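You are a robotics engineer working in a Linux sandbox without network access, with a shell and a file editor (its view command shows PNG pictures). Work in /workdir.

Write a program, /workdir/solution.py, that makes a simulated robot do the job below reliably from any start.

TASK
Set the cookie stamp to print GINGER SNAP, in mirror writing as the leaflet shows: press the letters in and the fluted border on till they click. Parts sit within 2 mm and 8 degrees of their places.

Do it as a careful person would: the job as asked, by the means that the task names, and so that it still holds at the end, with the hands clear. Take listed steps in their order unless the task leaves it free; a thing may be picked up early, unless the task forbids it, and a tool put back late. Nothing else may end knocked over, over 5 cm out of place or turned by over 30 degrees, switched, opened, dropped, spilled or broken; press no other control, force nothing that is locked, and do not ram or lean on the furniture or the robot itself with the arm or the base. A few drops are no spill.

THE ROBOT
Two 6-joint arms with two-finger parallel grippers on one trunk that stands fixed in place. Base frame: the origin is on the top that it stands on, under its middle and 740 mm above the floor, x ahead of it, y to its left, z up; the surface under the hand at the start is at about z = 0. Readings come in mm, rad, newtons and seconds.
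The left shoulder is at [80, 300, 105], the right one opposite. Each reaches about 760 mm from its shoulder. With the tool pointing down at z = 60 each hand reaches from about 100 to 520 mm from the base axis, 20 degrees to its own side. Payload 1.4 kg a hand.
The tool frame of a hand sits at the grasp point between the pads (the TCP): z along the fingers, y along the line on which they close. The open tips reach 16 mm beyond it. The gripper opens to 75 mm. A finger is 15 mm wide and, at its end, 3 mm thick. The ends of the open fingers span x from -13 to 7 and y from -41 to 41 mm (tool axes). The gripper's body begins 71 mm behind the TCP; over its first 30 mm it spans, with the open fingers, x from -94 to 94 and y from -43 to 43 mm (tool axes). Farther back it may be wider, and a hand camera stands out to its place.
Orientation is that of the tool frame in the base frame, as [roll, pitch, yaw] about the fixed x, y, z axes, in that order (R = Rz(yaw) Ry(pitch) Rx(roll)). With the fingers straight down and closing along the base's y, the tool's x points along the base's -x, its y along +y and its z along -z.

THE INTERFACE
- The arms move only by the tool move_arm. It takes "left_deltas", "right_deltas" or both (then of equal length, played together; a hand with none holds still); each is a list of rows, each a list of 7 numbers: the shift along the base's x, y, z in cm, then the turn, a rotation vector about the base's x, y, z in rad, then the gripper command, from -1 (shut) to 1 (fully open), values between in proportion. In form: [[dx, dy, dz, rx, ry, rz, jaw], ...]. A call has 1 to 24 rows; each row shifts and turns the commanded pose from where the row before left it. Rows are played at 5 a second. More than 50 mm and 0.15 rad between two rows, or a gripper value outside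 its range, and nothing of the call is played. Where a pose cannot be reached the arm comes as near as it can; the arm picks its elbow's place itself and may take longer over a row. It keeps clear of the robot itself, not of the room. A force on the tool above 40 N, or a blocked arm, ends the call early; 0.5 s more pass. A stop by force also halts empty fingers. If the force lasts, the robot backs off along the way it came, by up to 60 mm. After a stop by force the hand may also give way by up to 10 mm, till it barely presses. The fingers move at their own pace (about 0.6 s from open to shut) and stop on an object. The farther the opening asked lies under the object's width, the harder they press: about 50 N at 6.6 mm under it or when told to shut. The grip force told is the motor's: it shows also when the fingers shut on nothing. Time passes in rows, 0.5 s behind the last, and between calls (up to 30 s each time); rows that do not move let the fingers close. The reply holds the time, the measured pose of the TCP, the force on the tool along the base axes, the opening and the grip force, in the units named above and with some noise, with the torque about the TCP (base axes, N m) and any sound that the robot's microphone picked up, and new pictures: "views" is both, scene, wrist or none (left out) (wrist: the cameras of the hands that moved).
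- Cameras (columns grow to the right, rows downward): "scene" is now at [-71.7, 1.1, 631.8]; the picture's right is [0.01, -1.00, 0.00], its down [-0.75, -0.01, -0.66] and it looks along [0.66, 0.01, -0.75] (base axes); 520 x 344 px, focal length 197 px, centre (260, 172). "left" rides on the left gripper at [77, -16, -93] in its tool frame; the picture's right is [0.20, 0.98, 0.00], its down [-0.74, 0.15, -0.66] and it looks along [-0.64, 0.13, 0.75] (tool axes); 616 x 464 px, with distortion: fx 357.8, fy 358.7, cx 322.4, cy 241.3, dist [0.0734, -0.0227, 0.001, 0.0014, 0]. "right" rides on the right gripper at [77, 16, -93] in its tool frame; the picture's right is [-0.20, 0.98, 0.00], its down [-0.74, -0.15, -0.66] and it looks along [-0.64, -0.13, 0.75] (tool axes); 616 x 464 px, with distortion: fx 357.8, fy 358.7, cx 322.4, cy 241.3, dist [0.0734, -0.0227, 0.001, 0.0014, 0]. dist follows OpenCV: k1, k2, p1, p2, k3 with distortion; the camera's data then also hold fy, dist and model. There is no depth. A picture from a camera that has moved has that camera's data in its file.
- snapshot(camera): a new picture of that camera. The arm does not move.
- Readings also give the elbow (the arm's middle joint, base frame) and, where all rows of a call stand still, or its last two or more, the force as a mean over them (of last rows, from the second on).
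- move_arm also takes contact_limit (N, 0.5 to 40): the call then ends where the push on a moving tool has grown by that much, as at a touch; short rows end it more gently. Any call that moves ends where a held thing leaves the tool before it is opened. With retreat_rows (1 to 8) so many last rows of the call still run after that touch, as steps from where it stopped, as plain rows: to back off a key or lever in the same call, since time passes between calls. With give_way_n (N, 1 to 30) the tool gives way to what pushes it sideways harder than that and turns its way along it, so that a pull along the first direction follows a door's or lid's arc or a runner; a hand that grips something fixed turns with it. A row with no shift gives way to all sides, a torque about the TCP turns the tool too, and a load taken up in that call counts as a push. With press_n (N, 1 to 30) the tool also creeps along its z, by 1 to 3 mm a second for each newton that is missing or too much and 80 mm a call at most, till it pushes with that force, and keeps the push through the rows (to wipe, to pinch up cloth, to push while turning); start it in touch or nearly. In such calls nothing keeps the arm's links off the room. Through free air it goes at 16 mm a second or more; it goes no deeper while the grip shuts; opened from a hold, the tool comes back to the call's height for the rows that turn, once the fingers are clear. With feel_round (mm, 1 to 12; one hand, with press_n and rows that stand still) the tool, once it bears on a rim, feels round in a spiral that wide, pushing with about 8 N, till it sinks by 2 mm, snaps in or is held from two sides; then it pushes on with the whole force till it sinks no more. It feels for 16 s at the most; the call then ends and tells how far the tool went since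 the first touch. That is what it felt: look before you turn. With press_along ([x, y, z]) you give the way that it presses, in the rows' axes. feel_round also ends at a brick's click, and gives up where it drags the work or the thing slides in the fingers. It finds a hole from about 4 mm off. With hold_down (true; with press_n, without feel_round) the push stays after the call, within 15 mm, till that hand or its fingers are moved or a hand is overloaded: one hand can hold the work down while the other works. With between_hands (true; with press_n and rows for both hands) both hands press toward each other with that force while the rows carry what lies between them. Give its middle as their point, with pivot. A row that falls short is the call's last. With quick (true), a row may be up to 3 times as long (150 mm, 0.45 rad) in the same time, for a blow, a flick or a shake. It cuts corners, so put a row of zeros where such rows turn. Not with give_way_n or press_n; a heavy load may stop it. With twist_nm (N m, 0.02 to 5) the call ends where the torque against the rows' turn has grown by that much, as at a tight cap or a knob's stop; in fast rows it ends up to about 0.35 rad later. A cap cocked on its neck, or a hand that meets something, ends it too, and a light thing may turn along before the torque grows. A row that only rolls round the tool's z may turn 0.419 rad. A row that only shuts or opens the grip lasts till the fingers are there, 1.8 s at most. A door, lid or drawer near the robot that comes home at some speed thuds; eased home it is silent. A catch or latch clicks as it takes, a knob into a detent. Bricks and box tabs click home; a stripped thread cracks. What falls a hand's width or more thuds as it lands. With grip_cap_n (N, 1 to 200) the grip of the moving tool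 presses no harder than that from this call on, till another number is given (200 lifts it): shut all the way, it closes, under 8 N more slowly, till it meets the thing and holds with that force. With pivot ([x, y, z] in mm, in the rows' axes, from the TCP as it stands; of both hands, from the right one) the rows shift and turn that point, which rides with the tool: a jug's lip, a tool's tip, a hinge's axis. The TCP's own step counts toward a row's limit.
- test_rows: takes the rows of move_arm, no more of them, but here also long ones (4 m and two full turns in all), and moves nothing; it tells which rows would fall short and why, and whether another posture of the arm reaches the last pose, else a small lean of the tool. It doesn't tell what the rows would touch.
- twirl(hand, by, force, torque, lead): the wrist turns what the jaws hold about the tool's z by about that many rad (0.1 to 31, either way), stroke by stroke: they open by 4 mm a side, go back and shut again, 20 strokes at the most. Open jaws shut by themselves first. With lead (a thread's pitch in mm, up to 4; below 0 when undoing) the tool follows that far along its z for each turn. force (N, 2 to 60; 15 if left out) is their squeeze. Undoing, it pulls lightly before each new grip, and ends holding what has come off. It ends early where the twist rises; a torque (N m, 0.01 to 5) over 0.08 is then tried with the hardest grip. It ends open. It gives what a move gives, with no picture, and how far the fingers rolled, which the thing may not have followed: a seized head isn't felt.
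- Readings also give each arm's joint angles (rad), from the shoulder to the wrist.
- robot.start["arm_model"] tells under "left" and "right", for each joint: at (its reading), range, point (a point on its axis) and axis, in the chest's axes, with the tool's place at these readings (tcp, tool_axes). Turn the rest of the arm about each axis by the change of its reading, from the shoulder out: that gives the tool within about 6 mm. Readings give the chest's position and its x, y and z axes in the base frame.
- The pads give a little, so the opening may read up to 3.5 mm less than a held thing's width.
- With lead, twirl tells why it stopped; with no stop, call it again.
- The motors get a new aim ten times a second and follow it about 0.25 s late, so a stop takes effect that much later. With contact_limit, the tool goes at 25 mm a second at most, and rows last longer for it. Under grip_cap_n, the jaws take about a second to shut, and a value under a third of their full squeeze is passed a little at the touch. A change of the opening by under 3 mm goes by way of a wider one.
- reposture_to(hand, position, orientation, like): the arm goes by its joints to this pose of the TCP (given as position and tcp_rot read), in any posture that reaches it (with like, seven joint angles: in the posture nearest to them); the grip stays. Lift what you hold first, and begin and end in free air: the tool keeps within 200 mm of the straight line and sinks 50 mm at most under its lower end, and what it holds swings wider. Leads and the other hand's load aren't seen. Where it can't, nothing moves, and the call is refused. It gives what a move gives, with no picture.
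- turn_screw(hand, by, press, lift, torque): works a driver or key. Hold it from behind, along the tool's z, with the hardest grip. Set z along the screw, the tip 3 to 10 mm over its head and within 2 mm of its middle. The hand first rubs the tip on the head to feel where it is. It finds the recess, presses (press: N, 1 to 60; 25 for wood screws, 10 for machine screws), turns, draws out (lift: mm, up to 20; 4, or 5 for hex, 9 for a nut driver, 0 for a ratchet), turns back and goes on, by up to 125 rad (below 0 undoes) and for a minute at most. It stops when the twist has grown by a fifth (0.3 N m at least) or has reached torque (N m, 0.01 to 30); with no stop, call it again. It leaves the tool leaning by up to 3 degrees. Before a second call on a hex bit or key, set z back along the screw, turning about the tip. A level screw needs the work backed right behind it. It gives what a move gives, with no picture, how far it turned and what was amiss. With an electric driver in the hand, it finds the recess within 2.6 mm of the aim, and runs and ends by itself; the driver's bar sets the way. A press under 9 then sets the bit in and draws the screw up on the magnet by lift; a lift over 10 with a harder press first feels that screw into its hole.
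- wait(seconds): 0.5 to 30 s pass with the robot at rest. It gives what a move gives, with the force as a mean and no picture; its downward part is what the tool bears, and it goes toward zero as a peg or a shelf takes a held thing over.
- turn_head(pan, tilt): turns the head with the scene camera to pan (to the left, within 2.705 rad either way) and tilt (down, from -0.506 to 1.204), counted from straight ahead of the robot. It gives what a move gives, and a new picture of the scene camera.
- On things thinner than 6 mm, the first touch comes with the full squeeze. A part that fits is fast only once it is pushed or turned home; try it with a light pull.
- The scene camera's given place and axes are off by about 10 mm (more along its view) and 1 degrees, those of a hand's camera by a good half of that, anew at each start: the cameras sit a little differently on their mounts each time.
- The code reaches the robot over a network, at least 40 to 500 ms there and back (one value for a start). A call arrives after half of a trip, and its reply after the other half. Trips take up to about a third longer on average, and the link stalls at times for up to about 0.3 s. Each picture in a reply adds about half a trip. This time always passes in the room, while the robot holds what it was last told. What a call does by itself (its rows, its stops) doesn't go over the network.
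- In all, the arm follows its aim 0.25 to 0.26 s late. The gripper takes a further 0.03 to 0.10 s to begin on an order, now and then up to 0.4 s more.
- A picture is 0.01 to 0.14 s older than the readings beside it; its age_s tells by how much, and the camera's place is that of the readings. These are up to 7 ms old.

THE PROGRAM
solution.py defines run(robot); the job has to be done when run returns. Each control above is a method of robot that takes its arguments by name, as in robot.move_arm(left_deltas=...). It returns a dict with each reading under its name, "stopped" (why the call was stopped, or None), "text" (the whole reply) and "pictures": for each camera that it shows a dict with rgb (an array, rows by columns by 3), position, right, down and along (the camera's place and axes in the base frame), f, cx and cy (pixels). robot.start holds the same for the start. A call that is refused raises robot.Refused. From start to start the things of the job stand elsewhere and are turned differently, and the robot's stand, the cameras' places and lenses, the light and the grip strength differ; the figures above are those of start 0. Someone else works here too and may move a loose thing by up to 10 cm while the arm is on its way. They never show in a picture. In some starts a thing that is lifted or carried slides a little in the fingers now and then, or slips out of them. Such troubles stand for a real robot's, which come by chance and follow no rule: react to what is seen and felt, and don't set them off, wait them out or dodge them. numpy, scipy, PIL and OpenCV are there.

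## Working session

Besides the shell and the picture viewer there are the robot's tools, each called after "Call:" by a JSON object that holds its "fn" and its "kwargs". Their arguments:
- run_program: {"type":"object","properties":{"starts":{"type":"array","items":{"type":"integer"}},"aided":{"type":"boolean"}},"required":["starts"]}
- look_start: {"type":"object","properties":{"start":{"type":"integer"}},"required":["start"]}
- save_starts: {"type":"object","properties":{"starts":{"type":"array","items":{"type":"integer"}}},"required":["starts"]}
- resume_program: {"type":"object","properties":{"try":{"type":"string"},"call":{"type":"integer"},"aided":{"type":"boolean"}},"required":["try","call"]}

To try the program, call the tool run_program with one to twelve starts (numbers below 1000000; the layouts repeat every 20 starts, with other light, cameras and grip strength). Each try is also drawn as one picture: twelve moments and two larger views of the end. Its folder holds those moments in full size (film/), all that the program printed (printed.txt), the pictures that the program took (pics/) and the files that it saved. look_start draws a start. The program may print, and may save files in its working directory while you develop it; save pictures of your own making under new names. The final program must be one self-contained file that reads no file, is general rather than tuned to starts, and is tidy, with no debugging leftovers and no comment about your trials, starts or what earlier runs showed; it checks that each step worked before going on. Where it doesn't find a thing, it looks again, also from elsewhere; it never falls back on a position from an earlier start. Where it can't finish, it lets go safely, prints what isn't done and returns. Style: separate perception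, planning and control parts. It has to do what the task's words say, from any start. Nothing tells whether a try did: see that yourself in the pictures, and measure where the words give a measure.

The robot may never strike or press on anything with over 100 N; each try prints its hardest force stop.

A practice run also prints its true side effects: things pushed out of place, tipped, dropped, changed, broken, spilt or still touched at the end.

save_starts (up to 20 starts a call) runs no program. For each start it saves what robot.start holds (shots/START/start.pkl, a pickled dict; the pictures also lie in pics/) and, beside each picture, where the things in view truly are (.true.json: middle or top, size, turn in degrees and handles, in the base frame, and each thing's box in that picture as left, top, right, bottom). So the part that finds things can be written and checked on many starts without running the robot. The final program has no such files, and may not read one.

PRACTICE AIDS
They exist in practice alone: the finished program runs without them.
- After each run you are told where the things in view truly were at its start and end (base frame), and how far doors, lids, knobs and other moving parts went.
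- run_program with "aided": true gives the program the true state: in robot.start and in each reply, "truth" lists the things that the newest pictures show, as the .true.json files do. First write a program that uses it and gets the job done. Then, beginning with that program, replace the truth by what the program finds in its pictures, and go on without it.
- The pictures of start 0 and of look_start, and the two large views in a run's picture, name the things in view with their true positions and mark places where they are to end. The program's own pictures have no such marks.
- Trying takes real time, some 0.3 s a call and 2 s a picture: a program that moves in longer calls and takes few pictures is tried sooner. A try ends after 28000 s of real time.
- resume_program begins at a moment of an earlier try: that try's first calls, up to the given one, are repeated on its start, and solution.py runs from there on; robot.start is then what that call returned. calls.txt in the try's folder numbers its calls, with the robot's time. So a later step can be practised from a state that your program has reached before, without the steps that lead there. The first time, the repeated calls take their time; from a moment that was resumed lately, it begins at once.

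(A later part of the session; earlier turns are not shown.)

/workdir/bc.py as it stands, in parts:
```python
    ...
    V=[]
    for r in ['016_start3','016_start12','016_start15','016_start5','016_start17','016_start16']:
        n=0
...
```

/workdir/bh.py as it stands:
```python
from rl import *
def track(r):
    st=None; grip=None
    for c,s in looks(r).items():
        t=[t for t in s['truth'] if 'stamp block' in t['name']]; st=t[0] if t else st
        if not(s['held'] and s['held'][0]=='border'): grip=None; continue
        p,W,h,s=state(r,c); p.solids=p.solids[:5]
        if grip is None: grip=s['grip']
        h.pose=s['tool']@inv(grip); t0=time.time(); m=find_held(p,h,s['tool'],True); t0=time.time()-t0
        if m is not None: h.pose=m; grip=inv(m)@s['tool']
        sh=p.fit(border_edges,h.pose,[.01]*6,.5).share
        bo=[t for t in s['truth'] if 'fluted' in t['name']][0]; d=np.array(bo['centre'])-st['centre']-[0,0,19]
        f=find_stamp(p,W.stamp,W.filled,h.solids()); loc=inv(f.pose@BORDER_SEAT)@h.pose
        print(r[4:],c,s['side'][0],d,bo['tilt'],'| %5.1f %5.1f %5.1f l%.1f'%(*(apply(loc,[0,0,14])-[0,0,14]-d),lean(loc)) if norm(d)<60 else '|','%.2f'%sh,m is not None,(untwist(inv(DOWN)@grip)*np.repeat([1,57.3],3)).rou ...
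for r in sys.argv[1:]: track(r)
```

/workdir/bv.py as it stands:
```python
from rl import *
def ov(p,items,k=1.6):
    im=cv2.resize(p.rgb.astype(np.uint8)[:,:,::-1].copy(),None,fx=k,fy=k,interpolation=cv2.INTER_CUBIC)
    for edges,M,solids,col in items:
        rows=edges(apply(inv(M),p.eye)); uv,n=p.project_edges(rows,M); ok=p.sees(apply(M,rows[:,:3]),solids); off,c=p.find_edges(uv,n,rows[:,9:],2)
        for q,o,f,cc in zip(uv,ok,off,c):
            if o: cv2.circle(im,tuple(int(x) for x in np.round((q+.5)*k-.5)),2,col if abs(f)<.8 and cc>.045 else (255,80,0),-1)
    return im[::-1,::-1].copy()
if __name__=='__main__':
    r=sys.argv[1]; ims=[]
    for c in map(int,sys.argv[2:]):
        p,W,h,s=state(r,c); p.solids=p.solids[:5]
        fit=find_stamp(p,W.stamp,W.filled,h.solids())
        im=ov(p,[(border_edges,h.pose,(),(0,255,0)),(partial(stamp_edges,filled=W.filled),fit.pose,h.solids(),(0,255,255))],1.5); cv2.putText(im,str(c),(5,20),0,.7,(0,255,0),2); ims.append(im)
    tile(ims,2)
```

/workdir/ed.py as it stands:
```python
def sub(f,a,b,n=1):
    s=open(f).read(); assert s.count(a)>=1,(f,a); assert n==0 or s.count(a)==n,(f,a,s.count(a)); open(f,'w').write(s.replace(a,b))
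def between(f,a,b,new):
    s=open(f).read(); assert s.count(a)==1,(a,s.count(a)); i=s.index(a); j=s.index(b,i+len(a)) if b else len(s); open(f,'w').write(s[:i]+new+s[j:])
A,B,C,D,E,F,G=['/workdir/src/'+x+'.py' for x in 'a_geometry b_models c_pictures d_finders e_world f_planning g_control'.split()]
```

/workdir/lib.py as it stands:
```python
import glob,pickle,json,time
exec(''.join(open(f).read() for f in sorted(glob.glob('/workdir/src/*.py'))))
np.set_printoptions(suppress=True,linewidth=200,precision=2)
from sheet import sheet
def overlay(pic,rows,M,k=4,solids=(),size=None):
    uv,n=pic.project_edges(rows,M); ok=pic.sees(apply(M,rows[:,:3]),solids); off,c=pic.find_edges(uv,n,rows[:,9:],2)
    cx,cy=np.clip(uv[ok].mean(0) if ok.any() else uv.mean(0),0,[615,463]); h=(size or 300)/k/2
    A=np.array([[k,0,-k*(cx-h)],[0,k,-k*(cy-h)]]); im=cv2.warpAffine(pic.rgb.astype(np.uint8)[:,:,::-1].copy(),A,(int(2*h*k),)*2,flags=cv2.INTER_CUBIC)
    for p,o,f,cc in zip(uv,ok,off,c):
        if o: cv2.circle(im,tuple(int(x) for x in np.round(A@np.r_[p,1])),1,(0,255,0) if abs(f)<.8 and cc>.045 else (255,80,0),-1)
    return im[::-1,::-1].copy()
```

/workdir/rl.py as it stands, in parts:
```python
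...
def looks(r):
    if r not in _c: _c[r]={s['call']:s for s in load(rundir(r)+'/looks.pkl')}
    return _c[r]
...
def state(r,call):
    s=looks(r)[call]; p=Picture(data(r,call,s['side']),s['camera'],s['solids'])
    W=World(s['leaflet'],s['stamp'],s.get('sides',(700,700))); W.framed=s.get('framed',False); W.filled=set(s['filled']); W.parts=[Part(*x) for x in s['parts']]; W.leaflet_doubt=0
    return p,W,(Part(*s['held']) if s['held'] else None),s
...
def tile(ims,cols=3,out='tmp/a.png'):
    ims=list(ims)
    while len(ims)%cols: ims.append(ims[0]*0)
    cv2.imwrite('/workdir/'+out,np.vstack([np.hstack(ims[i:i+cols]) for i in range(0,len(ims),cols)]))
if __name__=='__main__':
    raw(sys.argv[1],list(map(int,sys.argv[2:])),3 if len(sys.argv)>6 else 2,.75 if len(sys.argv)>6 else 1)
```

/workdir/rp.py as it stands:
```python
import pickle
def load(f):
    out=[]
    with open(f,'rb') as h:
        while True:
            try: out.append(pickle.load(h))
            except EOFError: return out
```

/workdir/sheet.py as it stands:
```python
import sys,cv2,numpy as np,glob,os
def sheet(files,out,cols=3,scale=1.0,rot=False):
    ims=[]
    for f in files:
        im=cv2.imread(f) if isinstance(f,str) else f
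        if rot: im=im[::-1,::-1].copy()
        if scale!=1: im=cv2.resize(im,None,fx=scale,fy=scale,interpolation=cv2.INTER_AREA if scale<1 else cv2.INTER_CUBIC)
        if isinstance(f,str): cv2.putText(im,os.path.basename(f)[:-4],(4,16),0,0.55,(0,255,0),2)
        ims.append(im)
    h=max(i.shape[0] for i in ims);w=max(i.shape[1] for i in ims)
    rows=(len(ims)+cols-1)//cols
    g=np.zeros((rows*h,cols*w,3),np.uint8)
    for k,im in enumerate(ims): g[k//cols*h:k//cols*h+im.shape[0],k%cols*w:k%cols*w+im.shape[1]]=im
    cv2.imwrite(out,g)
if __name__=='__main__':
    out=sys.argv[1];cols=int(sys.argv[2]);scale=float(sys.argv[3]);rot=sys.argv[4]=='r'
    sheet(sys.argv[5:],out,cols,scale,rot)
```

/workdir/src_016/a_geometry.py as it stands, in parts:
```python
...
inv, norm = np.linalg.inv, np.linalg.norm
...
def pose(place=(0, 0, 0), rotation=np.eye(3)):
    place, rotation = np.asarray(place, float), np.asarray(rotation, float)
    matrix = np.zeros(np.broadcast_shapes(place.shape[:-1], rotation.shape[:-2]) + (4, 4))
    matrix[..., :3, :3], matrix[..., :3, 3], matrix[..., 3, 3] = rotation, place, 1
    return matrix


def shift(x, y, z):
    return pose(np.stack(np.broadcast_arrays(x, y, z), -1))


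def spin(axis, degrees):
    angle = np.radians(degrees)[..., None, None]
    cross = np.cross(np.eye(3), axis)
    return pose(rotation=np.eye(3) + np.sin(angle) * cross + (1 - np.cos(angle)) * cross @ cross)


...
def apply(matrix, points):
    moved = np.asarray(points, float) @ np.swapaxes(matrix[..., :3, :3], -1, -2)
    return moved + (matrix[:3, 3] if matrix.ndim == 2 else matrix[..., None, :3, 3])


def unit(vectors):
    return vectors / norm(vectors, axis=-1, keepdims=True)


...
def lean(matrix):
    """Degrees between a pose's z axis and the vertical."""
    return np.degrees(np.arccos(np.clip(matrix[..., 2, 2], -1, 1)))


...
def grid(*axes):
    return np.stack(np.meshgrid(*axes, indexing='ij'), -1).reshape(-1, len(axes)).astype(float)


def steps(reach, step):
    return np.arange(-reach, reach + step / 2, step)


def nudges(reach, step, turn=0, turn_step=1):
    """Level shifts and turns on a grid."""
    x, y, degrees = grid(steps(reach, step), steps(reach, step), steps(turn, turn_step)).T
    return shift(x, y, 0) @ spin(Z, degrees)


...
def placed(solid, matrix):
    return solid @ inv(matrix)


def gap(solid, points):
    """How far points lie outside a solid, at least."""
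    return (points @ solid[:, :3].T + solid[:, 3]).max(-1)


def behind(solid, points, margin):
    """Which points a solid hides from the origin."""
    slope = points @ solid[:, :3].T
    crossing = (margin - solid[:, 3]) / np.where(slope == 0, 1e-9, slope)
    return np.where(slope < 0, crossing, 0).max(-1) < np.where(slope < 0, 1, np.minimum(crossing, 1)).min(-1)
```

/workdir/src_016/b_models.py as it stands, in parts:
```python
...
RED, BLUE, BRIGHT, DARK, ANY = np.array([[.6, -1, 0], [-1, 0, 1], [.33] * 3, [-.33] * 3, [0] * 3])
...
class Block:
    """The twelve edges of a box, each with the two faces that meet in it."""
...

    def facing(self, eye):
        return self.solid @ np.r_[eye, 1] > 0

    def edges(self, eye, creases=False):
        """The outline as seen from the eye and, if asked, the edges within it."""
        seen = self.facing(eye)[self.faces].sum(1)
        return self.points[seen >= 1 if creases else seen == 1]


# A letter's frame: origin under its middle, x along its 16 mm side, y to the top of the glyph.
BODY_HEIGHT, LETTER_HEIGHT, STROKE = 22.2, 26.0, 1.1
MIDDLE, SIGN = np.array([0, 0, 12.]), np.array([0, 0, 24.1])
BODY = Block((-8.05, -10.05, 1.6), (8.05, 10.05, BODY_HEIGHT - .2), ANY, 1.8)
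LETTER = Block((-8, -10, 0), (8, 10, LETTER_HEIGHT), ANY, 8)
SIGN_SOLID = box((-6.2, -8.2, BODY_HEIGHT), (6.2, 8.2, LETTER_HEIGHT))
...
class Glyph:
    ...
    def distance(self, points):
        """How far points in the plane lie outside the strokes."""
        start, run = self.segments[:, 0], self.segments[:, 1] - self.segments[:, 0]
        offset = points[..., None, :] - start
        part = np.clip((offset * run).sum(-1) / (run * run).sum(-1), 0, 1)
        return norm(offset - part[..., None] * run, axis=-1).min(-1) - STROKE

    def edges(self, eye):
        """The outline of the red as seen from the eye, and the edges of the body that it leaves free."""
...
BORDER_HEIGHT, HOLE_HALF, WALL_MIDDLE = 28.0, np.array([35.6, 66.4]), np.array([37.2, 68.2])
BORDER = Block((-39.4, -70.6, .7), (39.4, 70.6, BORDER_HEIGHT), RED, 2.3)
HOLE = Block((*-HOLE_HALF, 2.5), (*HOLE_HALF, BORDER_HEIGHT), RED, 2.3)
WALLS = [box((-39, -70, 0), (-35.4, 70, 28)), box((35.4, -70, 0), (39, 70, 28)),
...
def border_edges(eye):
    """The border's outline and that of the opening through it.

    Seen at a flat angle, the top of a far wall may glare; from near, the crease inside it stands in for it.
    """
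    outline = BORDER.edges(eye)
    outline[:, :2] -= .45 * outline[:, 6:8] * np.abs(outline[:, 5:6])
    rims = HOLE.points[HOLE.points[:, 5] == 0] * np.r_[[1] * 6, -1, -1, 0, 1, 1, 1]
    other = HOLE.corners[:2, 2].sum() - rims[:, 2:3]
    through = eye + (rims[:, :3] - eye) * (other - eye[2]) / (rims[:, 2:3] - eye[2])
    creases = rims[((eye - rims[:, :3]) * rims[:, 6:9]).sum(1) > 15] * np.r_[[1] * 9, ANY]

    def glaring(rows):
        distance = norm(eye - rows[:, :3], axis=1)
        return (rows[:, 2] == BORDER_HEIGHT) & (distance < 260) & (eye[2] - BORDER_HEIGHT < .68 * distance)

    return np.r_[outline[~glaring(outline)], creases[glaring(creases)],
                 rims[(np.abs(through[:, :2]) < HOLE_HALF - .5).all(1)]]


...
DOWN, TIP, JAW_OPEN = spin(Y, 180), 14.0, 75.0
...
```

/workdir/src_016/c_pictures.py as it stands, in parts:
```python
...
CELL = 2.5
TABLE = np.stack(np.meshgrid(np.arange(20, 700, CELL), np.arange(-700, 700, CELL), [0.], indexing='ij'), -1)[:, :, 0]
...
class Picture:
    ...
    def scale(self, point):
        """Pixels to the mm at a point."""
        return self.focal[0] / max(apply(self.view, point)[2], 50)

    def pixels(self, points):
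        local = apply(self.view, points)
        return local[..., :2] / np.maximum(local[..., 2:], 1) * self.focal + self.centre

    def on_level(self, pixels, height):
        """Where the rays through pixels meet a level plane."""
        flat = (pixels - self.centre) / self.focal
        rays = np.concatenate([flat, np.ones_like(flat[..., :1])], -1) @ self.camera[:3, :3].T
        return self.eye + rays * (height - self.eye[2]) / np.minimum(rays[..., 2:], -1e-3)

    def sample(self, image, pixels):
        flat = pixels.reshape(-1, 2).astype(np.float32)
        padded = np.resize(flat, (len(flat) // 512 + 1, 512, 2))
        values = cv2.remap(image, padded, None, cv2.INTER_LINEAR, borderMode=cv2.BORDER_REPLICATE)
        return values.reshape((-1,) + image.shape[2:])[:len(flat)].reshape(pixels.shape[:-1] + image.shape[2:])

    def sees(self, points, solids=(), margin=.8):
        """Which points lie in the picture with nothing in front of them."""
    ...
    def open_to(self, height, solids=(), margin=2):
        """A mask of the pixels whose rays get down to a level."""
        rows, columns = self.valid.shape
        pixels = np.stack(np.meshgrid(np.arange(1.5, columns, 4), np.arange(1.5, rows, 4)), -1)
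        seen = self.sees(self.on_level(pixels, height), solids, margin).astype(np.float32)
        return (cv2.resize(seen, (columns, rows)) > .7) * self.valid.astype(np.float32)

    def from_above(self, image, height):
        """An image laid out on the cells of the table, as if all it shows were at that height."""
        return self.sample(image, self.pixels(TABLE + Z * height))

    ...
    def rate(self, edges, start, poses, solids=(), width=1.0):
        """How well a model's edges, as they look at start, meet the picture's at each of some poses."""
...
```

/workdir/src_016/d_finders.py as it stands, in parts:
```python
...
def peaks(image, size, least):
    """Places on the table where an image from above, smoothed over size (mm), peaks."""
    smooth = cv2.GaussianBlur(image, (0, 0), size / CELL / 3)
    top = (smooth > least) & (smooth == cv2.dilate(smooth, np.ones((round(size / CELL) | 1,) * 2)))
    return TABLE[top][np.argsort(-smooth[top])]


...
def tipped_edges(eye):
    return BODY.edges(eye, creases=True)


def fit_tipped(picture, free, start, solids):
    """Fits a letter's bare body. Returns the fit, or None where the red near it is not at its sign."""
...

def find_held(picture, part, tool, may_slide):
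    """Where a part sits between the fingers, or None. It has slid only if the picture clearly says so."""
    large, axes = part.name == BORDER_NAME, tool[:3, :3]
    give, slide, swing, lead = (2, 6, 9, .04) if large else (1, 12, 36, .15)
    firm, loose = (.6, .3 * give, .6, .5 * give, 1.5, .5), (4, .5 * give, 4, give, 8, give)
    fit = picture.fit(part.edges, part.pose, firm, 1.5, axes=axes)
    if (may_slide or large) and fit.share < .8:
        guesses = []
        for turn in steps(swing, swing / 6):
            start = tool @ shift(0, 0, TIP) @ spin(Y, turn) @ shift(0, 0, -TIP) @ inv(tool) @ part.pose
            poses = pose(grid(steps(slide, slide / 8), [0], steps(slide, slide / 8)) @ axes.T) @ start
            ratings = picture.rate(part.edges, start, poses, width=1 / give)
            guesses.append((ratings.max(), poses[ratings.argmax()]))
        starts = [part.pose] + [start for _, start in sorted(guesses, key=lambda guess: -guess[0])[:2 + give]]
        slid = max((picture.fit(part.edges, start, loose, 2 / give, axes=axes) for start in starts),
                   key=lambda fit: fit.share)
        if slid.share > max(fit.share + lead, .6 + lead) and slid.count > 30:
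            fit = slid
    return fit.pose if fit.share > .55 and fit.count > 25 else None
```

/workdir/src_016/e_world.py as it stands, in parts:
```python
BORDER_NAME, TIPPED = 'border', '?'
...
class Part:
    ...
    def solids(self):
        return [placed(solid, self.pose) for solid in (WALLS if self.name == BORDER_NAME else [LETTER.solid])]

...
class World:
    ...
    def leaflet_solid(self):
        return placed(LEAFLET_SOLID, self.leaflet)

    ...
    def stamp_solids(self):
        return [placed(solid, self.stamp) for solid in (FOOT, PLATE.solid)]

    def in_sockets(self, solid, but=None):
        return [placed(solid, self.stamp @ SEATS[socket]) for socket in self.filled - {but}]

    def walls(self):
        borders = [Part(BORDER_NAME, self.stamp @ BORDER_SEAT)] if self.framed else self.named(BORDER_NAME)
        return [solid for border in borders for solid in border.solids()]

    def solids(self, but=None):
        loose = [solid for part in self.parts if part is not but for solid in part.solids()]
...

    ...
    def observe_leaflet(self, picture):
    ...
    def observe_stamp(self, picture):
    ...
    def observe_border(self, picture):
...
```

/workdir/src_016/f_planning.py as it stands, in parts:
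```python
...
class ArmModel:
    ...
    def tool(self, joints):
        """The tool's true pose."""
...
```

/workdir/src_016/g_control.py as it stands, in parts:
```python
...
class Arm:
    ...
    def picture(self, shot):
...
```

```bash
cd /workdir; python - <<'E'
from ed import *
sub(B,"HOLE = Block((*-HOLE_HALF, 2.5)","HOLE = Block((*-HOLE_HALF, 2.3)")
sub(B,"BORDER = Block((-39.4, -70.6, .7), (39.4, 70.6, BORDER_HEIGHT)","BORDER = Block((-39.4, -70.7, .8), (39.4, 70.7, BORDER_HEIGHT)")
sub(B,"-= .45 * outline","-= .57 * outline")
sub(B,"creases[glaring(creases)],\n","creases[glaring(creases)] + np.r_[.45 * Z, [0] * 9],\n")
between(D,"def find_held(",None,'''def find_held(picture, part, tool, solids, may_slide):
    """Where a part sits between the fingers, or None. It has slid only if the picture clearly says so."""
    axes = tool[:3, :3]
    give, swing, least = (2, 9, .75) if part.name == BORDER_NAME else (1, 36, .7)
    firm, loose = (.6, .3 * give, .6, .5 * give, 1.5, .5), (4, .5 * give, 4, give, 8, give)
    fit = picture.fit(part.edges, part.pose, firm, 1.5, solids, axes)
    if may_slide and fit.share < .8:
        guesses = []
        for turn in steps(swing, swing / 6):
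            start = tool @ shift(0, 0, TIP) @ spin(Y, turn) @ shift(0, 0, -TIP) @ inv(tool) @ part.pose
            poses = pose(grid(steps(12, 1.5), [0], steps(12, 1.5)) @ axes.T / give) @ start
            ratings = picture.rate(part.edges, start, poses, solids, 1 / give)
            guesses.append((ratings.max(), poses[ratings.argmax()]))
        starts = [part.pose] + [start for _, start in sorted(guesses, key=lambda guess: -guess[0])[:3]]
        slid = max((picture.fit(part.edges, start, loose, 2, solids, axes) for start in starts),
                   key=lambda fit: fit.share)
        if slid.share > max(fit.share + .15, least) and slid.count > 30:
            fit = slid
    return fit.pose if fit.share > .6 and fit.count > 25 else None
''')
sub('bh.py',"find_held(p,h,s['tool'],True)","find_held(p,h,s['tool'],W.in_sockets(LETTER.solid)+W.stamp_solids(),True)")
sub('bh.py',"[.01]*6,.5)","[.01]*6,.5,W.in_sockets(LETTER.solid)+W.stamp_solids())")
E
python bh.py 016_start3 016_start15 016_start17 016_start5 016_start12 | cut -c1-125
```

```text
start3 419 r [ -25. -292.   35.] 0 | 0.92 True [ 11.2 -67.9 -28.3   0.3  -9.    0.5] st 0.15 34 0.0s
start3 421 r [ 8. -4. 46.] 1 |   0.4   0.6  -0.4 l1.3 0.85 True [ 10.9 -68.  -28.    0.2  -9.1   0.5] st 0.98 122 0.0s
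start3 424 r [ 0. -1. 31.] 1 |   0.7   0.5  -0.7 l1.0 0.87 True [ 11.  -68.  -28.    0.3  -9.2   0.7] st 0.95 145 0.0s
start3 428 r [-2.  1. 22.] 1 |   1.6   0.1  -1.4 l1.7 0.84 True [ 11.5 -67.8 -28.5   0.3  -8.8   0.6] st 0.91 137 0.0s
start3 431 r [ 0. -1.  4.] 4 |   1.1  -0.1  -0.6 l3.7 0.95 True [ 11.5 -67.8 -28.5   0.4  -8.4   0.8] st 0.96 117 0.0s
start3 433 r [ 0. -1.  5.] 4 |   1.2  -0.2  -1.3 l4.1 0.91 True [ 11.7 -67.7 -28.8   0.4  -8.3   0.9] st 0.98 120 0.0s
start3 436 r [ 1. -5. 44.] 1 |   1.0   0.3  -0.4 l0.8 0.90 True [ 11.1 -68.  -28.1   0.3  -8.6   0.6] st 0.99 149 0.0s
start3 439 r [-6. -1. 33.] 3 |   0.2   0.3  -1.5 l2.7 0.87 True [ 11.  -68.  -28.1   0.4  -8.7   0.7] st 0.95 159 0.0s
start3 443 r [-5.  3. 22.] 3 |   1.6  -0.0  -1.2 l2.3 0.82 True [ 11.4 -67.8 -28.4   0.2  -8.4   0.6] st 0.95 161 0.0s
start3 446 r [ 0. -5.  7.] 5 |   1.7   0.0  -1.5 l5.2 0.86 True [ 11.7 -67.7 -28.8   0.6  -7.8   0.8] st 0.99 125 0.0s
start3 449 r [-2. -1. 52.] 3 |   0.8   0.8  -1.1 l2.4 0.87 True [ 10.8 -68.  -27.9   0.3  -8.2   0.6] st 0.99 173 0.0s
start3 452 r [-3.  0. 36.] 3 |   0.1   0.2  -0.9 l2.5 0.87 True [ 10.8 -68.  -27.9   0.3  -8.3   0.7] st 0.95 158 0.0s
start3 456 r [-4.  1. 21.] 3 |   2.0   0.6  -1.1 l3.0 0.84 True [ 11.3 -67.8 -28.4   0.2  -7.9   0.6] st 0.92 152 0.0s
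start3 459 r [ 0. -1.  2.] 2 |   1.1   0.1  -0.9 l1.6 0.90 True [ 11.5 -67.8 -28.6   0.5  -7.9   0.6] st 0.98 121 0.0s
start3 462 r [-2. -3. 51.] 3 |   0.4   0.7  -0.7 l2.3 0.91 True [ 10.8 -68.  -27.9   0.3  -8.1   0.6] st 1.00 172 0.0s
start3 465 r [-3.  1. 35.] 3 |   0.6   0.5  -1.0 l2.7 0.87 True [ 10.9 -68.  -27.9   0.3  -8.2   0.6] st 0.93 156 0.0s
start3 469 r [-5.  2. 22.] 4 |   0.7   0.3  -0.9 l3.4 0.85 True [ 11.4 -67.8 -28.5   0.3  -7.8   0.6] st 0.95 132 0.0s
start3 472 r [0. 0. 2.] 1 |   0.8  -0.2  -0.7 l0.9 0.92 True [ 11.5 -67.7 -28.6   0.5  -7.8   0.6] st 0.98 125 0.0s
start3 475 r [-7.  0. 50.] 3 |   0.3   0.5  -1.1 l2.9 0.94 True [ 10.8 -68.  -27.9   0.2  -8.1   0.4] st 0.99 180 0.0s
start3 478 r [-2.  1. 34.] 2 |   0.4   0.2  -0.1 l2.3 0.85 True [ 10.8 -68.1 -27.8   0.4  -8.2   0.7] st 0.94 157 0.0s
start3 482 r [-4.  2. 23.] 3 |   1.2  -0.0  -1.9 l2.9 0.84 True [ 11.3 -67.8 -28.4   0.3  -7.8   0.6] st 0.94 157 0.0s
start3 484 r [ 0.  4. 12.] 1 |   2.1   0.2  -1.5 l0.3 0.84 True [ 11.6 -67.7 -28.6   0.4  -7.6   0.6] st 0.90 141 0.0s
start3 487 r [-283.  -53.   38.] 3 | 0.89 True [ 11.8 -67.6 -29.2   0.1  -7.6   0.4] st 0.86 75 0.0s
start3 502 l [-280.  -53.   31.] 1 | 0.90 True [ -8.  -67.9 -29.9   0.   -0.2 179.9] st 0.18 44 0.0s
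start3 504 l [-10.   8.  48.] 0 |  -0.0 -19.2  -0.9 l1.3 0.87 True [ -7.8 -68.  -29.5   0.1  -0.1 180. ] st 0.43 109 0.0s
start3 506 l [-82. -11.  97.] 16 | 0.90 True [ -7.9 -68.  -29.8  -0.1  -0.3 179.8] st 0.46 103 0.0s
start3 508 l [ -89. -150.  108.] 16 | 0.89 True [  -7.7  -68.   -29.6    0.1   -0.1 -180. ] st 0.89 249 0.0s
start3 510 l [ 0.  0. 45.] 1 |   0.5   0.7  -1.1 l1.1 0.89 True [ -7.8 -68.1 -29.4   0.1  -0.  180. ] st 0.96 216 0.0s
start3 513 l [ 1.  0. 29.] 0 |   0.6   0.2  -0.6 l0.3 0.88 True [ -7.9 -68.  -29.5   0.1  -0.1 180. ] st 0.98 237 0.0s
start3 517 l [ 0. -1. 19.] 1 |   1.4   0.4  -1.7 l0.8 0.83 True [ -8.  -68.  -29.8   0.2  -0.4 179.9] st 0.98 245 0.0s
start15 450 r [  46. -296.   34.] 0 | 0.92 True [ 10.7 -67.8 -29.4   0.3  -9.2   0.5] st 0.89 49 0.0s
start15 452 r [-15.  -2.  48.] 1 |   0.6   0.0  -0.2 l1.1 0.86 True [ 10.2 -67.9 -28.8   0.3  -9.3   0.4] st 0.96 170 0.0s
start15 455 r [-3.  0. 30.] 1 |   0.9  -0.7  -0.2 l0.6 0.83 True [ 10.2 -67.9 -28.9   0.3  -9.3   0.4] st 0.94 152 0.0s
start15 459 r [-1.  0. 21.] 1 |   1.4   0.3  -2.0 l1.2 0.82 True [ 10.9 -67.7 -29.5   0.4  -8.8   0.4] st 0.89 145 0.0s
start17 336 r [  40. -295.   34.] 0 | 0.90 True [ 12.2 -67.8 -31.3   0.3  -8.7   0.5] st 0.58 49 0.0s
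start17 338 r [10.  0. 47.] 0 |   0.6  -0.2   0.2 l0.4 0.79 True [ 12.2 -67.8 -31.    0.3  -9.    0.3] st 0.99 144 0.1s
start17 341 r [ 1. -1. 31.] 1 |   0.6  -0.8  -1.4 l1.6 0.91 True [ 12.3 -67.7 -31.4   0.3  -8.7   0.4] st 0.88 127 0.0s
start17 345 r [-2.  0. 18.] 1 |   1.5  -0.2  -0.6 l0.4 0.81 True [ 12.5 -67.7 -31.7   0.4  -8.6   0.4] st 0.89 144 0.1s
start5 492 r [ -10. -302.   34.] 0 | 0.97 True [ 12.2  68.7 -31.   -0.1  -9.4   0.1] st 0.47 115 0.0s
start5 494 r [-2.  2. 45.] 0 |   0.8   0.5  -0.8 l0.8 0.95 True [ 11.8  68.7 -30.4   0.2  -9.5   0.2] st 0.87 166 0.0s
start5 497 r [ 1.  1. 30.] 2 |   1.3  -0.5  -1.8 l4.6 0.91 True [ 12.   68.7 -30.3   0.2  -9.6   0.1] st 0.89 140 0.0s
start5 501 r [-2.  1. 19.] 1 |   1.6  -0.8  -1.4 l1.6 0.92 True [ 11.5  68.7 -30.    0.2  -9.9   0.3] st 0.92 170 0.0s
start12 534 r [  15. -357.   32.] 0 | 0.91 True [ 10.2 -68.1 -31.7  -0.2   1.2   0.1] st 0.00 0 0.0s
start12 536 r [ 0.  2. 46.] 1 |  -0.1  -0.2  -1.4 l1.6 0.91 True [ 10.2 -68.1 -31.8   0.    1.2   0.3] st 0.99 210 0.0s
start12 539 r [ 3. -1. 32.] 1 |  -0.7   0.0  -0.9 l1.0 0.90 True [ 10.1 -68.1 -31.7  -0.    1.2   0.1] st 1.00 211 0.0s
start12 543 r [ 0. -1. 18.] 1 |   0.6  -0.0  -1.6 l0.6 0.86 True [ 10.3 -68.  -32.1  -0.    1.4   0.1] st 0.96 225 0.0s
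```

```bash
cd /workdir; cat > tp.py <<'E'
from rl import *
RUNS=[os.path.basename(d) for d in sorted(glob.glob('/workdir/keep/*'))]
def offsets(r):
    """program frame minus truth, for each side"""
    o={'left':[],'right':[]}
    for c,s in looks(r).items():
        t=[t for t in s['truth'] if 'stamp block' in t['name']]
        if t and c>60: o[s['side']].append(s['stamp'][:2,3]-t[0]['centre'][:2])
    return {k:np.r_[np.median(v,0),0] if v else np.zeros(3) for k,v in o.items()}
def tipped(r):
    o=offsets(r)
    for c,s in looks(r).items():
        for t in s['truth']:
            if 'letter' in t['name'] and 'block' in t['name'] and t['tilt']>15:
                m=t['centre']+o[s['side']]
                if s['held'] and norm(apply(s['held'][1],MIDDLE)-m)<30: continue
                if norm(s['camera'][:3,3]-m)<340: yield c,m,t
if __name__=='__main__':
    ims=[]
    for r in sys.argv[1:] or RUNS:
        for c,m,t in tipped(r):
            p=state(r,c)[0]
            if not p.sees(m[None]).all(): continue
            u,v=p.pixels(m); k=150/(75*p.scale(m)); im=cv2.warpAffine(p.rgb.astype(np.uint8)[:,:,::-1].copy(),np.array([[-k,0,75+k*u],[0,-k,75+k*v]]),(150,150),flags=cv2.INTER_CUBIC)
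            cv2.putText(im,'%s %d t%d'%(r[9:],c,t['tilt']),(2,12),0,.45,(0,255,0),1); cv2.putText(im,'%d'%p.distance(m),(2,145),0,.45,(0,255,0),1); ims.append(im)
    print(len(ims)); tile(ims[:120],10)
E
python tp.py
```

```text
39
```

View /workdir/tmp/a.png

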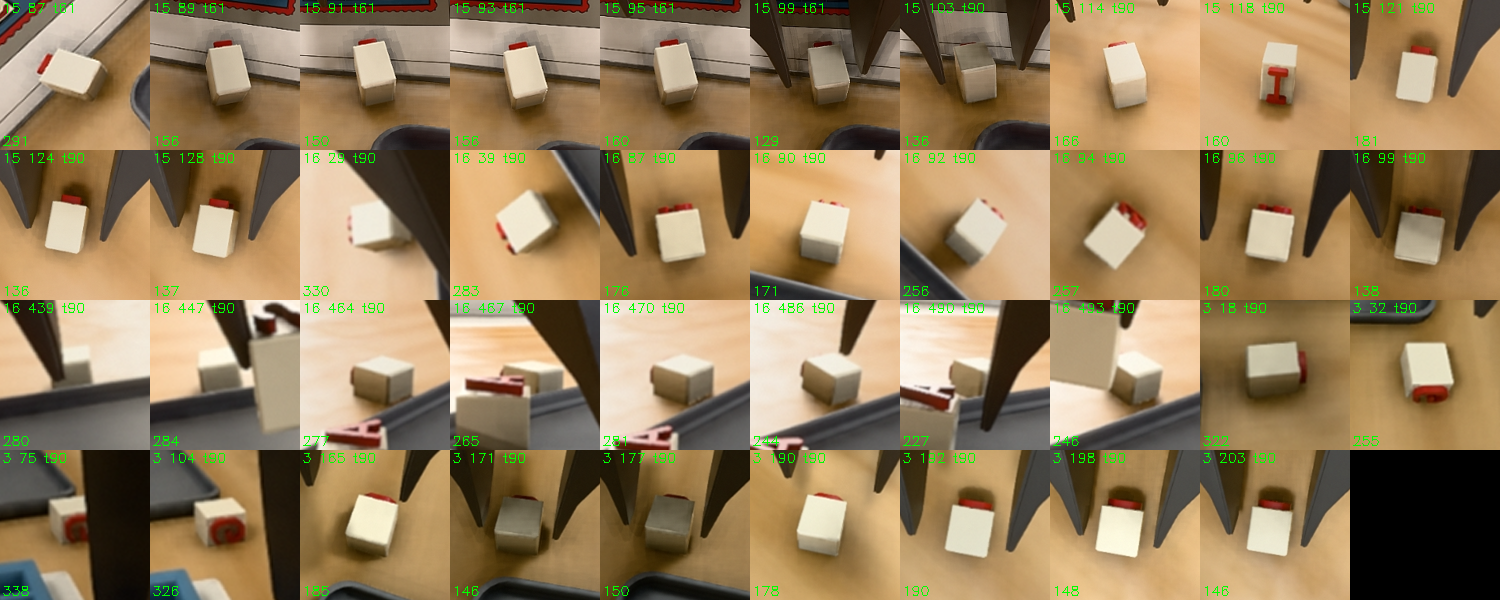

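```bash
cd /workdir; cat > tq.py <<'E'
from tp import *
def pale_map(p,free):
    pale=p.from_above(p.rgb.min(2),16); seen=p.from_above(free,16)*(norm(TABLE-p.eye,axis=-1)<380)
    def mean(size): return cv2.GaussianBlur(pale*seen,(0,0),size/CELL)/(cv2.GaussianBlur(seen,(0,0),size/CELL)+1e-3)
    inner,outer=mean(5),mean(15)
    return (inner-outer)/(outer+25)*(cv2.GaussianBlur(seen,(0,0),5/CELL)>.8)
if __name__=='__main__':
  ims=[];false=[]
  for r in RUNS:
    T={}
    for c,m,t in tipped(r): T.setdefault(c,[]).append(m)
    o=offsets(r)
    for c in [c for i,c in enumerate(looks(r)) if c in T or i%6==0]:
        p,W,h,s=state(r,c); W.parts=[q for q in W.parts if q.name!='?']
        free=p.open_to(0,W.solids()[1:],3)*p.open_to(16,W.solids()[:1],-10)
        im=pale_map(p,free); pk=peaks(im,8,.1); pk=pk[:12]
        val=lambda q: im[tuple(np.round((q[:2]-TABLE[0,0,:2])/CELL).astype(int))]
        for m in T.get(c,[]):
            if p.sees(m[None]).all():
                near=[q for q in pk if norm(q[:2]-m[:2])<18]; print(r[9:],c,'%.2f %.0f'%(val(near[0]),norm(near[0][:2]-m[:2])) if near else 'none',end=' | ')
        L=[t['centre']+o[s['side']] for t in s['truth'] if 'letter' in t['name'] and 'block' in t['name']]
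        for q in pk:
            if not any(norm(q[:2]-m[:2])<25 for m in L):
                false.append(val(q)); m=q+16*Z
                if val(q)>.2:
                    u,v=p.pixels(m); k=100/(75*p.scale(m)); i2=cv2.warpAffine(p.rgb.astype(np.uint8)[:,:,::-1].copy(),np.array([[-k,0,50+k*u],[0,-k,50+k*v]]),(100,100)); cv2.putText(i2,'%.2f'%val(q),(2,12),0,.45,(0,255,0),1); ims.append(i2)
  print(); print(np.histogram(false,[.1,.15,.2,.25,.3,.4,2])[0]); tile(ims[:120],15)
E
python tq.py
```

```text
15 87 0.41 4 | 15 89 0.39 2 | 15 91 0.43 2 | 15 93 0.43 4 | 15 95 0.39 2 | 15 99 0.41 6 | 15 103 0.32 8 | 15 114 0.35 2 | 15 118 0.36 10 | 15 121 0.40 2 | 15 124 0.44 4 | 15 128 0.44 5 | 16 29 none | 16 39 0.49 4 | 16 87 0.31 15 | 16 90 0.39 6 | 16 92 0.34 6 | 16 94 0.57 6 | 16 96 0.57 6 | 16 99 0.50 9 | 16 439 none | 16 447 none | 16 464 0.24 9 | 16 467 none | 16 470 0.24 8 | 16 486 none | 16 490 none | 16 493 0.23 10 | 3 18 0.68 4 | 3 32 0.68 3 | 3 75 none | 3 104 0.67 7 | 3 165 0.63 0 | 3 171 0.37 6 | 3 177 0.30 6 | 3 190 0.50 4 | 3 192 0.43 4 | 3 198 0.42 4 | 3 203 0.39 4 | 
[786 551 382 218  96  12]
```

View /workdir/tmp/a.png

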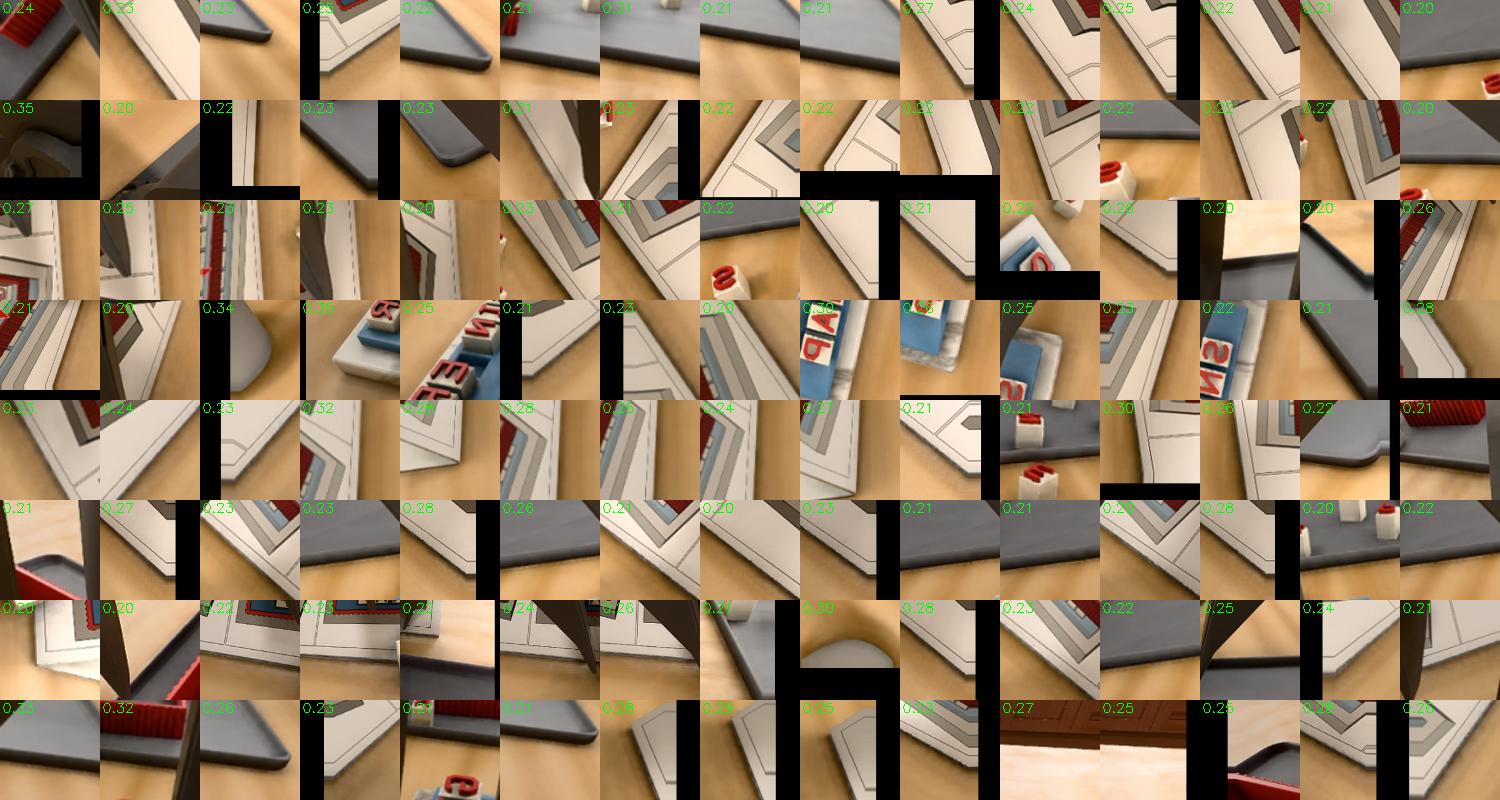

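```bash
cd /workdir; python - <<'E'
from ed import *
between(D,"def fit_tipped(","def find_held(",'''def pale_spots(picture, free, least):
    """Places where something of a letter's size is paler than what is round it."""
    pale = picture.from_above(picture.rgb.min(2), 16)
    seen = picture.from_above(free, 16) * (norm(TABLE - picture.eye, axis=-1) < 350)
    shares = [cv2.GaussianBlur(seen, (0, 0), size / CELL) for size in (5, 15)]
    inner, outer = (cv2.GaussianBlur(pale * seen, (0, 0), size / CELL) / (share + 1e-3)
                    for size, share in zip((5, 15), shares))
    return peaks((inner - outer) / (outer + 25) * (shares[0] > .8), 8, least) + 16 * Z


def turns(axis, tips, headings):
    heading, tip = grid(np.arange(0, headings, 10), tips).T
    return spin(Z, heading) @ spin(axis, tip)


LYING = np.r_[turns(Y, [90], 90), turns(X, [90], 180)]
LEANING = np.r_[turns(Y, [22, 45, 68], 360), turns(X, [22, 45, 68], 180)]


def plain(picture, matrix, solids):
    """Whether the faces of a body that show, but for the one with the sign, are each of one pale colour."""
    faces, warmth = BODY.facing(apply(inv(matrix), picture.eye)), []
    for face, plane in enumerate(BODY.solid):
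        points = MIDDLE + grid(steps(5, 1), steps(7, 1), steps(7, 1))
        points = apply(matrix, points - np.outer(gap(plane[None], points), plane[:3]))
        pixels = picture.pixels(points[picture.sees(points, solids)])
        slant = unit(picture.eye - points.mean(0)) @ matrix[:3, :3] @ plane[:3]
        if face != 2 and slant > .3 and len(pixels) > 500:
            green = picture.sample(picture.rgb, pixels)[:, 1]
            if green.std() > .2 * green.mean() or picture.sample(picture.red, pixels).mean() > .15:
                return False
            warmth.append(picture.sample(picture.warmth, pixels).mean())
    return -.08 < min(warmth, default=1) < .22


def sign_side(picture, matrix):
    """A body's pose, turned so that its sign is where red shows, or else out of sight."""
    options = matrix @ pose(MIDDLE) @ spin(X, [0, 90, 180, 270]) @ pose(-MIDDLE)
    points = apply(matrix, MIDDLE) + grid(steps(24, .8), steps(24, .8), [0])
    red, rays = picture.sample(picture.red, picture.pixels(points)), 2 * (points - picture.eye)

    def borne_out(option):
        sign, body = (behind(placed(solid, pose(-picture.eye) @ option), rays, 0) for solid in (SIGN_SOLID, BODY.solid))
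        faces_camera = apply(inv(option), picture.eye)[2] > BODY_HEIGHT
        return (red - .1) @ (sign & (faces_camera | ~body))

    return max(options, key=borne_out)


def find_tipped(picture, spot, level, solids):
    """Fits the body of a letter that lies, leans or stands on its head at a pale spot. Returns the fit or None."""
    fits = []
    for turned, tilt in ((LYING, 1.5), (LEANING, 12)):
        heights = level - apply(turned, BODY.corners - MIDDLE)[..., 2].min(1)
        starts = pose(picture.on_level(picture.pixels(spot), heights[:, None])) @ turned @ pose(-MIDDLE)
        shifts = nudges(9, 1.5)
        ratings = np.array([picture.rate(tipped_edges, start, shifts @ start, solids) for start in starts])
        for index in np.argsort(-ratings.max(1))[:6]:
            start = shifts[ratings[index].argmax()] @ starts[index]
            fits.append(picture.fit(tipped_edges, start, (4, 4, .5, tilt, tilt, 10), 2, solids))
        best = max(fits, key=lambda fit: fit.share * min(fit.count, 50))
        if best.share > .93 or best.share < .55:
            break
    fit = best._replace(pose=sign_side(picture, best.pose))
    return fit if fit.share > .75 and fit.count > 40 and plain(picture, fit.pose, solids) else None


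''')
E
cat > tq.py <<'E'
from tp import *
from bv import ov
import lib
ims=[]; n=0; tt=0
def crop(p,m,f,txt):
    u,v=p.pixels(m); k=150/(60*p.scale(m)); A=np.array([[-k,0,75+k*u],[0,-k,75+k*v]]); im=cv2.warpAffine(p.rgb.astype(np.uint8)[:,:,::-1].copy(),A,(150,150),flags=cv2.INTER_CUBIC)
    if f:
        for q in p.pixels(apply(f.pose,tipped_edges(apply(inv(f.pose),p.eye))[:,:3])): cv2.circle(im,tuple(int(x) for x in A@np.r_[q,1]),1,(255,80,0),-1)
        cv2.circle(im,tuple(int(x) for x in A@np.r_[p.pixels(apply(f.pose,SIGN)),1]),3,(0,255,255),-1); cv2.putText(im,'%.2f %d l%.0f'%(f.share,f.count,lean(f.pose)),(2,145),0,.45,(0,255,0),1)
    cv2.putText(im,txt,(2,12),0,.45,(0,255,0),1); ims.append(im)
for r in RUNS:
    T={}
    for c,m,t in tipped(r): T.setdefault(c,[]).append((m,t))
    o=offsets(r)
    for c in [c for i,c in enumerate(looks(r)) if c in T or i%int(sys.argv[1])==0]:
        p,W,h,s=state(r,c); W.observe_stamp(p); W.observe_leaflet(p); W.parts=[q for q in W.parts if q.name!='?']
        if not W.framed and not (h and h.name=='border'): W.observe_border(p)
        L=[t['centre']+o[s['side']] for t in s['truth'] if 'letter' in t['name'] and 'block' in t['name'] and t['tilt']<15]
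        t0=time.time(); free=p.open_to(0,W.solids()[1:],3)*p.open_to(16,W.solids()[:1],-10); solids=[*W.stamp_solids(),*W.in_sockets(LETTER.solid),*W.walls()]
        for q in pale_spots(p,free,.27)[:3]:
            if gap(W.leaflet_solid(),q)<0 or any(norm(q[:2]-m[:2])<20 for m in L): continue
            f=find_tipped(p,q,2,solids); near=[(m,t) for m,t in T.get(c,[]) if norm(q[:2]-m[:2])<20]; n+=1
            if near: crop(p,q,f,'%s %d t%d'%(r[9:],c,near[0][1]['tilt'])+(' e%.0f'%norm(apply(f.pose,[0,0,13])-near[0][0]) if f else ''))
            elif f: crop(p,q,f,'GHOST %s %d'%(r[9:],c))
        tt+=time.time()-t0
print(n,tt,len(ims)); tile(ims[:100],10)
E
time python tq.py 3
```

```text
168 93.7884681224823 28
real	4m37.782s
user	4m32.335s
sys	0m5.359s
```

View /workdir/tmp/a.png

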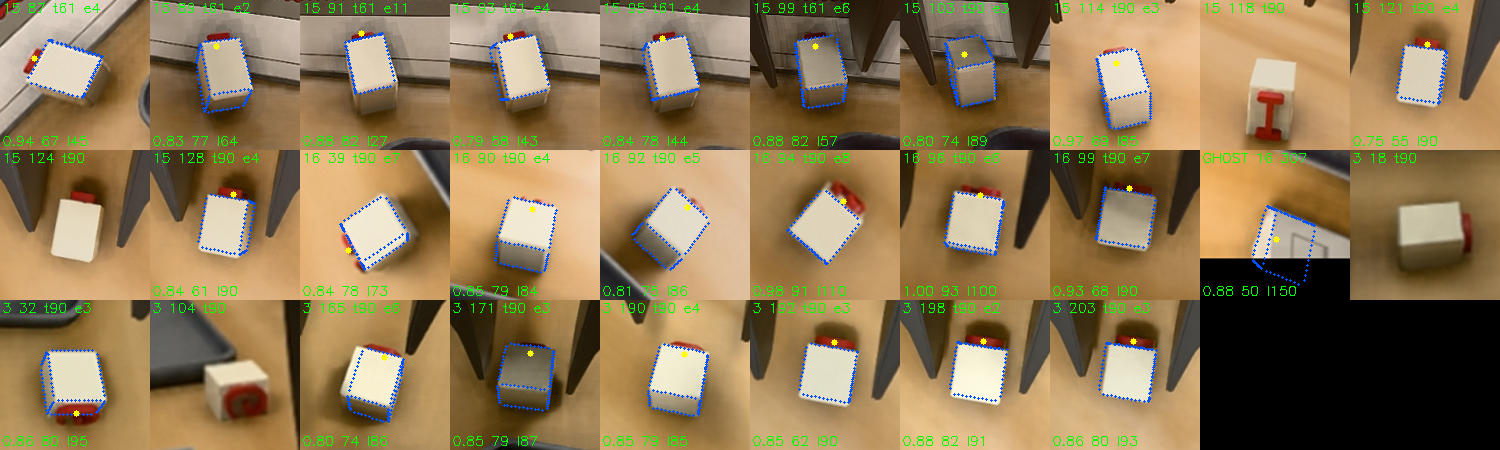

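```bash
cd /workdir; cat > tr2.py <<'E'
from tp import *
S=[]
for r,cs in [('016_start15',(114,121,124,128)),('016_start16',(39,87,90,92,94,96,99)),('016_start3',(18,32,165,171,177,190,192,198,203))]:
    T={c:(m,t) for c,m,t in tipped(r)}
    for c in cs:
        p=state(r,c)[0]; m,t=T[c]; S.append((r,c,p,m,t))
for z0,z1,w in ((1.6,22,.05),(.8,22,.05),(0,22,.05),(0,22.3,.05),(.3,22,-.15),(0,22,.25)):
    Bk=Block((-8-w,-10-w,z0),(8+w,10+w,z1),ANY,1.8); ed=lambda eye:Bk.edges(eye,True); out=[]
    for r,c,p,m,t in S:
        ax=Y if t['centre'][2]<9 else X; best=None
        st=pose(m)@turns(ax,[90],180)@pose(-MIDDLE); sh=nudges(9,1.5); R=np.array([p.rate(ed,s,sh@s) for s in st])
        fs=[p.fit(ed,sh[R[i].argmax()]@st[i],(4,4,3,1.5,1.5,10),2) for i in np.argsort(-R.max(1))[:3]]; f=max(fs,key=lambda f:f.merit); out.append((f.share,apply(f.pose,MIDDLE)[2]-t['centre'][2]))
    out=np.array(out); print(z0,z1,w,out.mean(0),out[:,1].std().round(2),(out[:,0]*100).round())
E
python tr2.py
```

```text
1.6 22 0.05 [0.85 1.93] 2.75 [86. 77. 88. 86. 73. 96. 87. 84. 82. 92. 88. 85. 80. 83. 89. 88. 85. 85. 88. 82.]
0.8 22 0.05 [0.89 2.26] 3.06 [ 93.  76.  88.  87.  75.  87.  85.  82.  93.  99. 100.  90.  85.  86.  86.  82.  95. 100.  92.  95.]
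0 22 0.05 [ 0.89 -0.33] 3.33 [ 90.  75.  97.  84.  80.  92.  82.  86.  91. 100.  78.  93.  77.  90.  91.  88.  95.  96. 100. 100.]
0 22.3 0.05 [ 0.89 -0.65] 3.88 [ 90.  72.  97.  84.  74.  89.  82.  85.  92.  99.  78.  93.  80.  91.  93.  88.  93.  96.  99. 100.]
0.3 22 -0.15 [0.89 2.31] 3.23 [ 90.  72.  97.  84.  75.  91.  82.  85.  91. 100.  75.  94.  79.  90.  92.  85.  95.  97. 100. 100.]
0 22 0.25 [ 0.91 -1.42] 3.37 [ 90.  75. 100.  91.  77.  92.  82.  86.  92.  97. 100.  85.  77.  92.  90.  89.  96. 100. 100. 100.]
```

```bash
cd /workdir; python - <<'E'
from ed import *
between(B,"    def facing(self, eye):","# A letter's frame",'''    def edges(self, eye, creases=False):
        """The outline as seen from the eye and, if asked, the edges round every face that shows well."""
        slant = self.solid @ np.r_[eye, 1] / norm(eye)
        seen = (slant > .1 * creases)[self.faces].sum(1)
        return self.points[seen >= 1 if creases else seen == 1]


''')
sub(B,"LETTER = Block(","WHOLE_BODY = Block((-8.1, -10.1, .2), (8.1, 10.1, BODY_HEIGHT - .1), ANY, 1.8)\nLETTER = Block(")
sub(D,"return BODY.edges(eye, creases=True)","return WHOLE_BODY.edges(eye, creases=True)")
sub(D,"""LYING = np.r_[turns(Y, [90], 90), turns(X, [90], 180)]
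LEANING = np.r_[turns(Y, [22, 45, 68], 360), turns(X, [22, 45, 68], 180)]""","""LYING = np.r_[turns(Y, [90], 180), turns(X, [90, 180], 180)]
LEANING = np.r_[turns(Y, [35, 62], 360), turns(X, [35, 62], 360)]""")
sub(D,"    faces, warmth = BODY.facing(apply(inv(matrix), picture.eye)), []\n","    warmth = []\n")
sub(D,"enumerate(BODY.solid)","enumerate(WHOLE_BODY.solid)")
between(D,"    fits = []\n    for turned, tilt","def find_held(",'''    fits, shifts = [], nudges(10.5, 1.5)
    for turned, tilt in ((LYING, 1), (LEANING, 12)):
        heights = level - apply(turned, LETTER.corners - MIDDLE)[..., 2].min(1)
        starts = pose(picture.on_level(picture.pixels(spot), heights[:, None])) @ turned @ pose(-MIDDLE)
        ratings = np.array([picture.rate(tipped_edges, start, shifts @ start, solids) for start in starts])
        for index in np.argsort(-ratings.max(1))[:8]:
            start = shifts[ratings[index].argmax()] @ starts[index]
            fit = picture.fit(tipped_edges, start, (4, 4, .5, tilt, tilt, 10), 2, solids)
            fits.append((fit.merit * (1 if turned is LYING else .85), fit))
        best = max(fits, key=lambda fit: fit[0])[1]
        if best.share > .9 or best.share < .55:
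            break
    fit = picture.fit(tipped_edges, sign_side(picture, best.pose), (2, 2, .5, 1, 1, 3), 1.5, solids)
    whole = picture.sees(apply(fit.pose, LETTER.corners)).mean() > .7
    return fit if whole and fit.share > .68 and fit.count > 40 and plain(picture, fit.pose, solids) else None


''')
E
time python tq.py 9
```

```text
121 79.18018937110901 28
real	2m56.270s
user	2m53.388s
sys	0m2.842s
```

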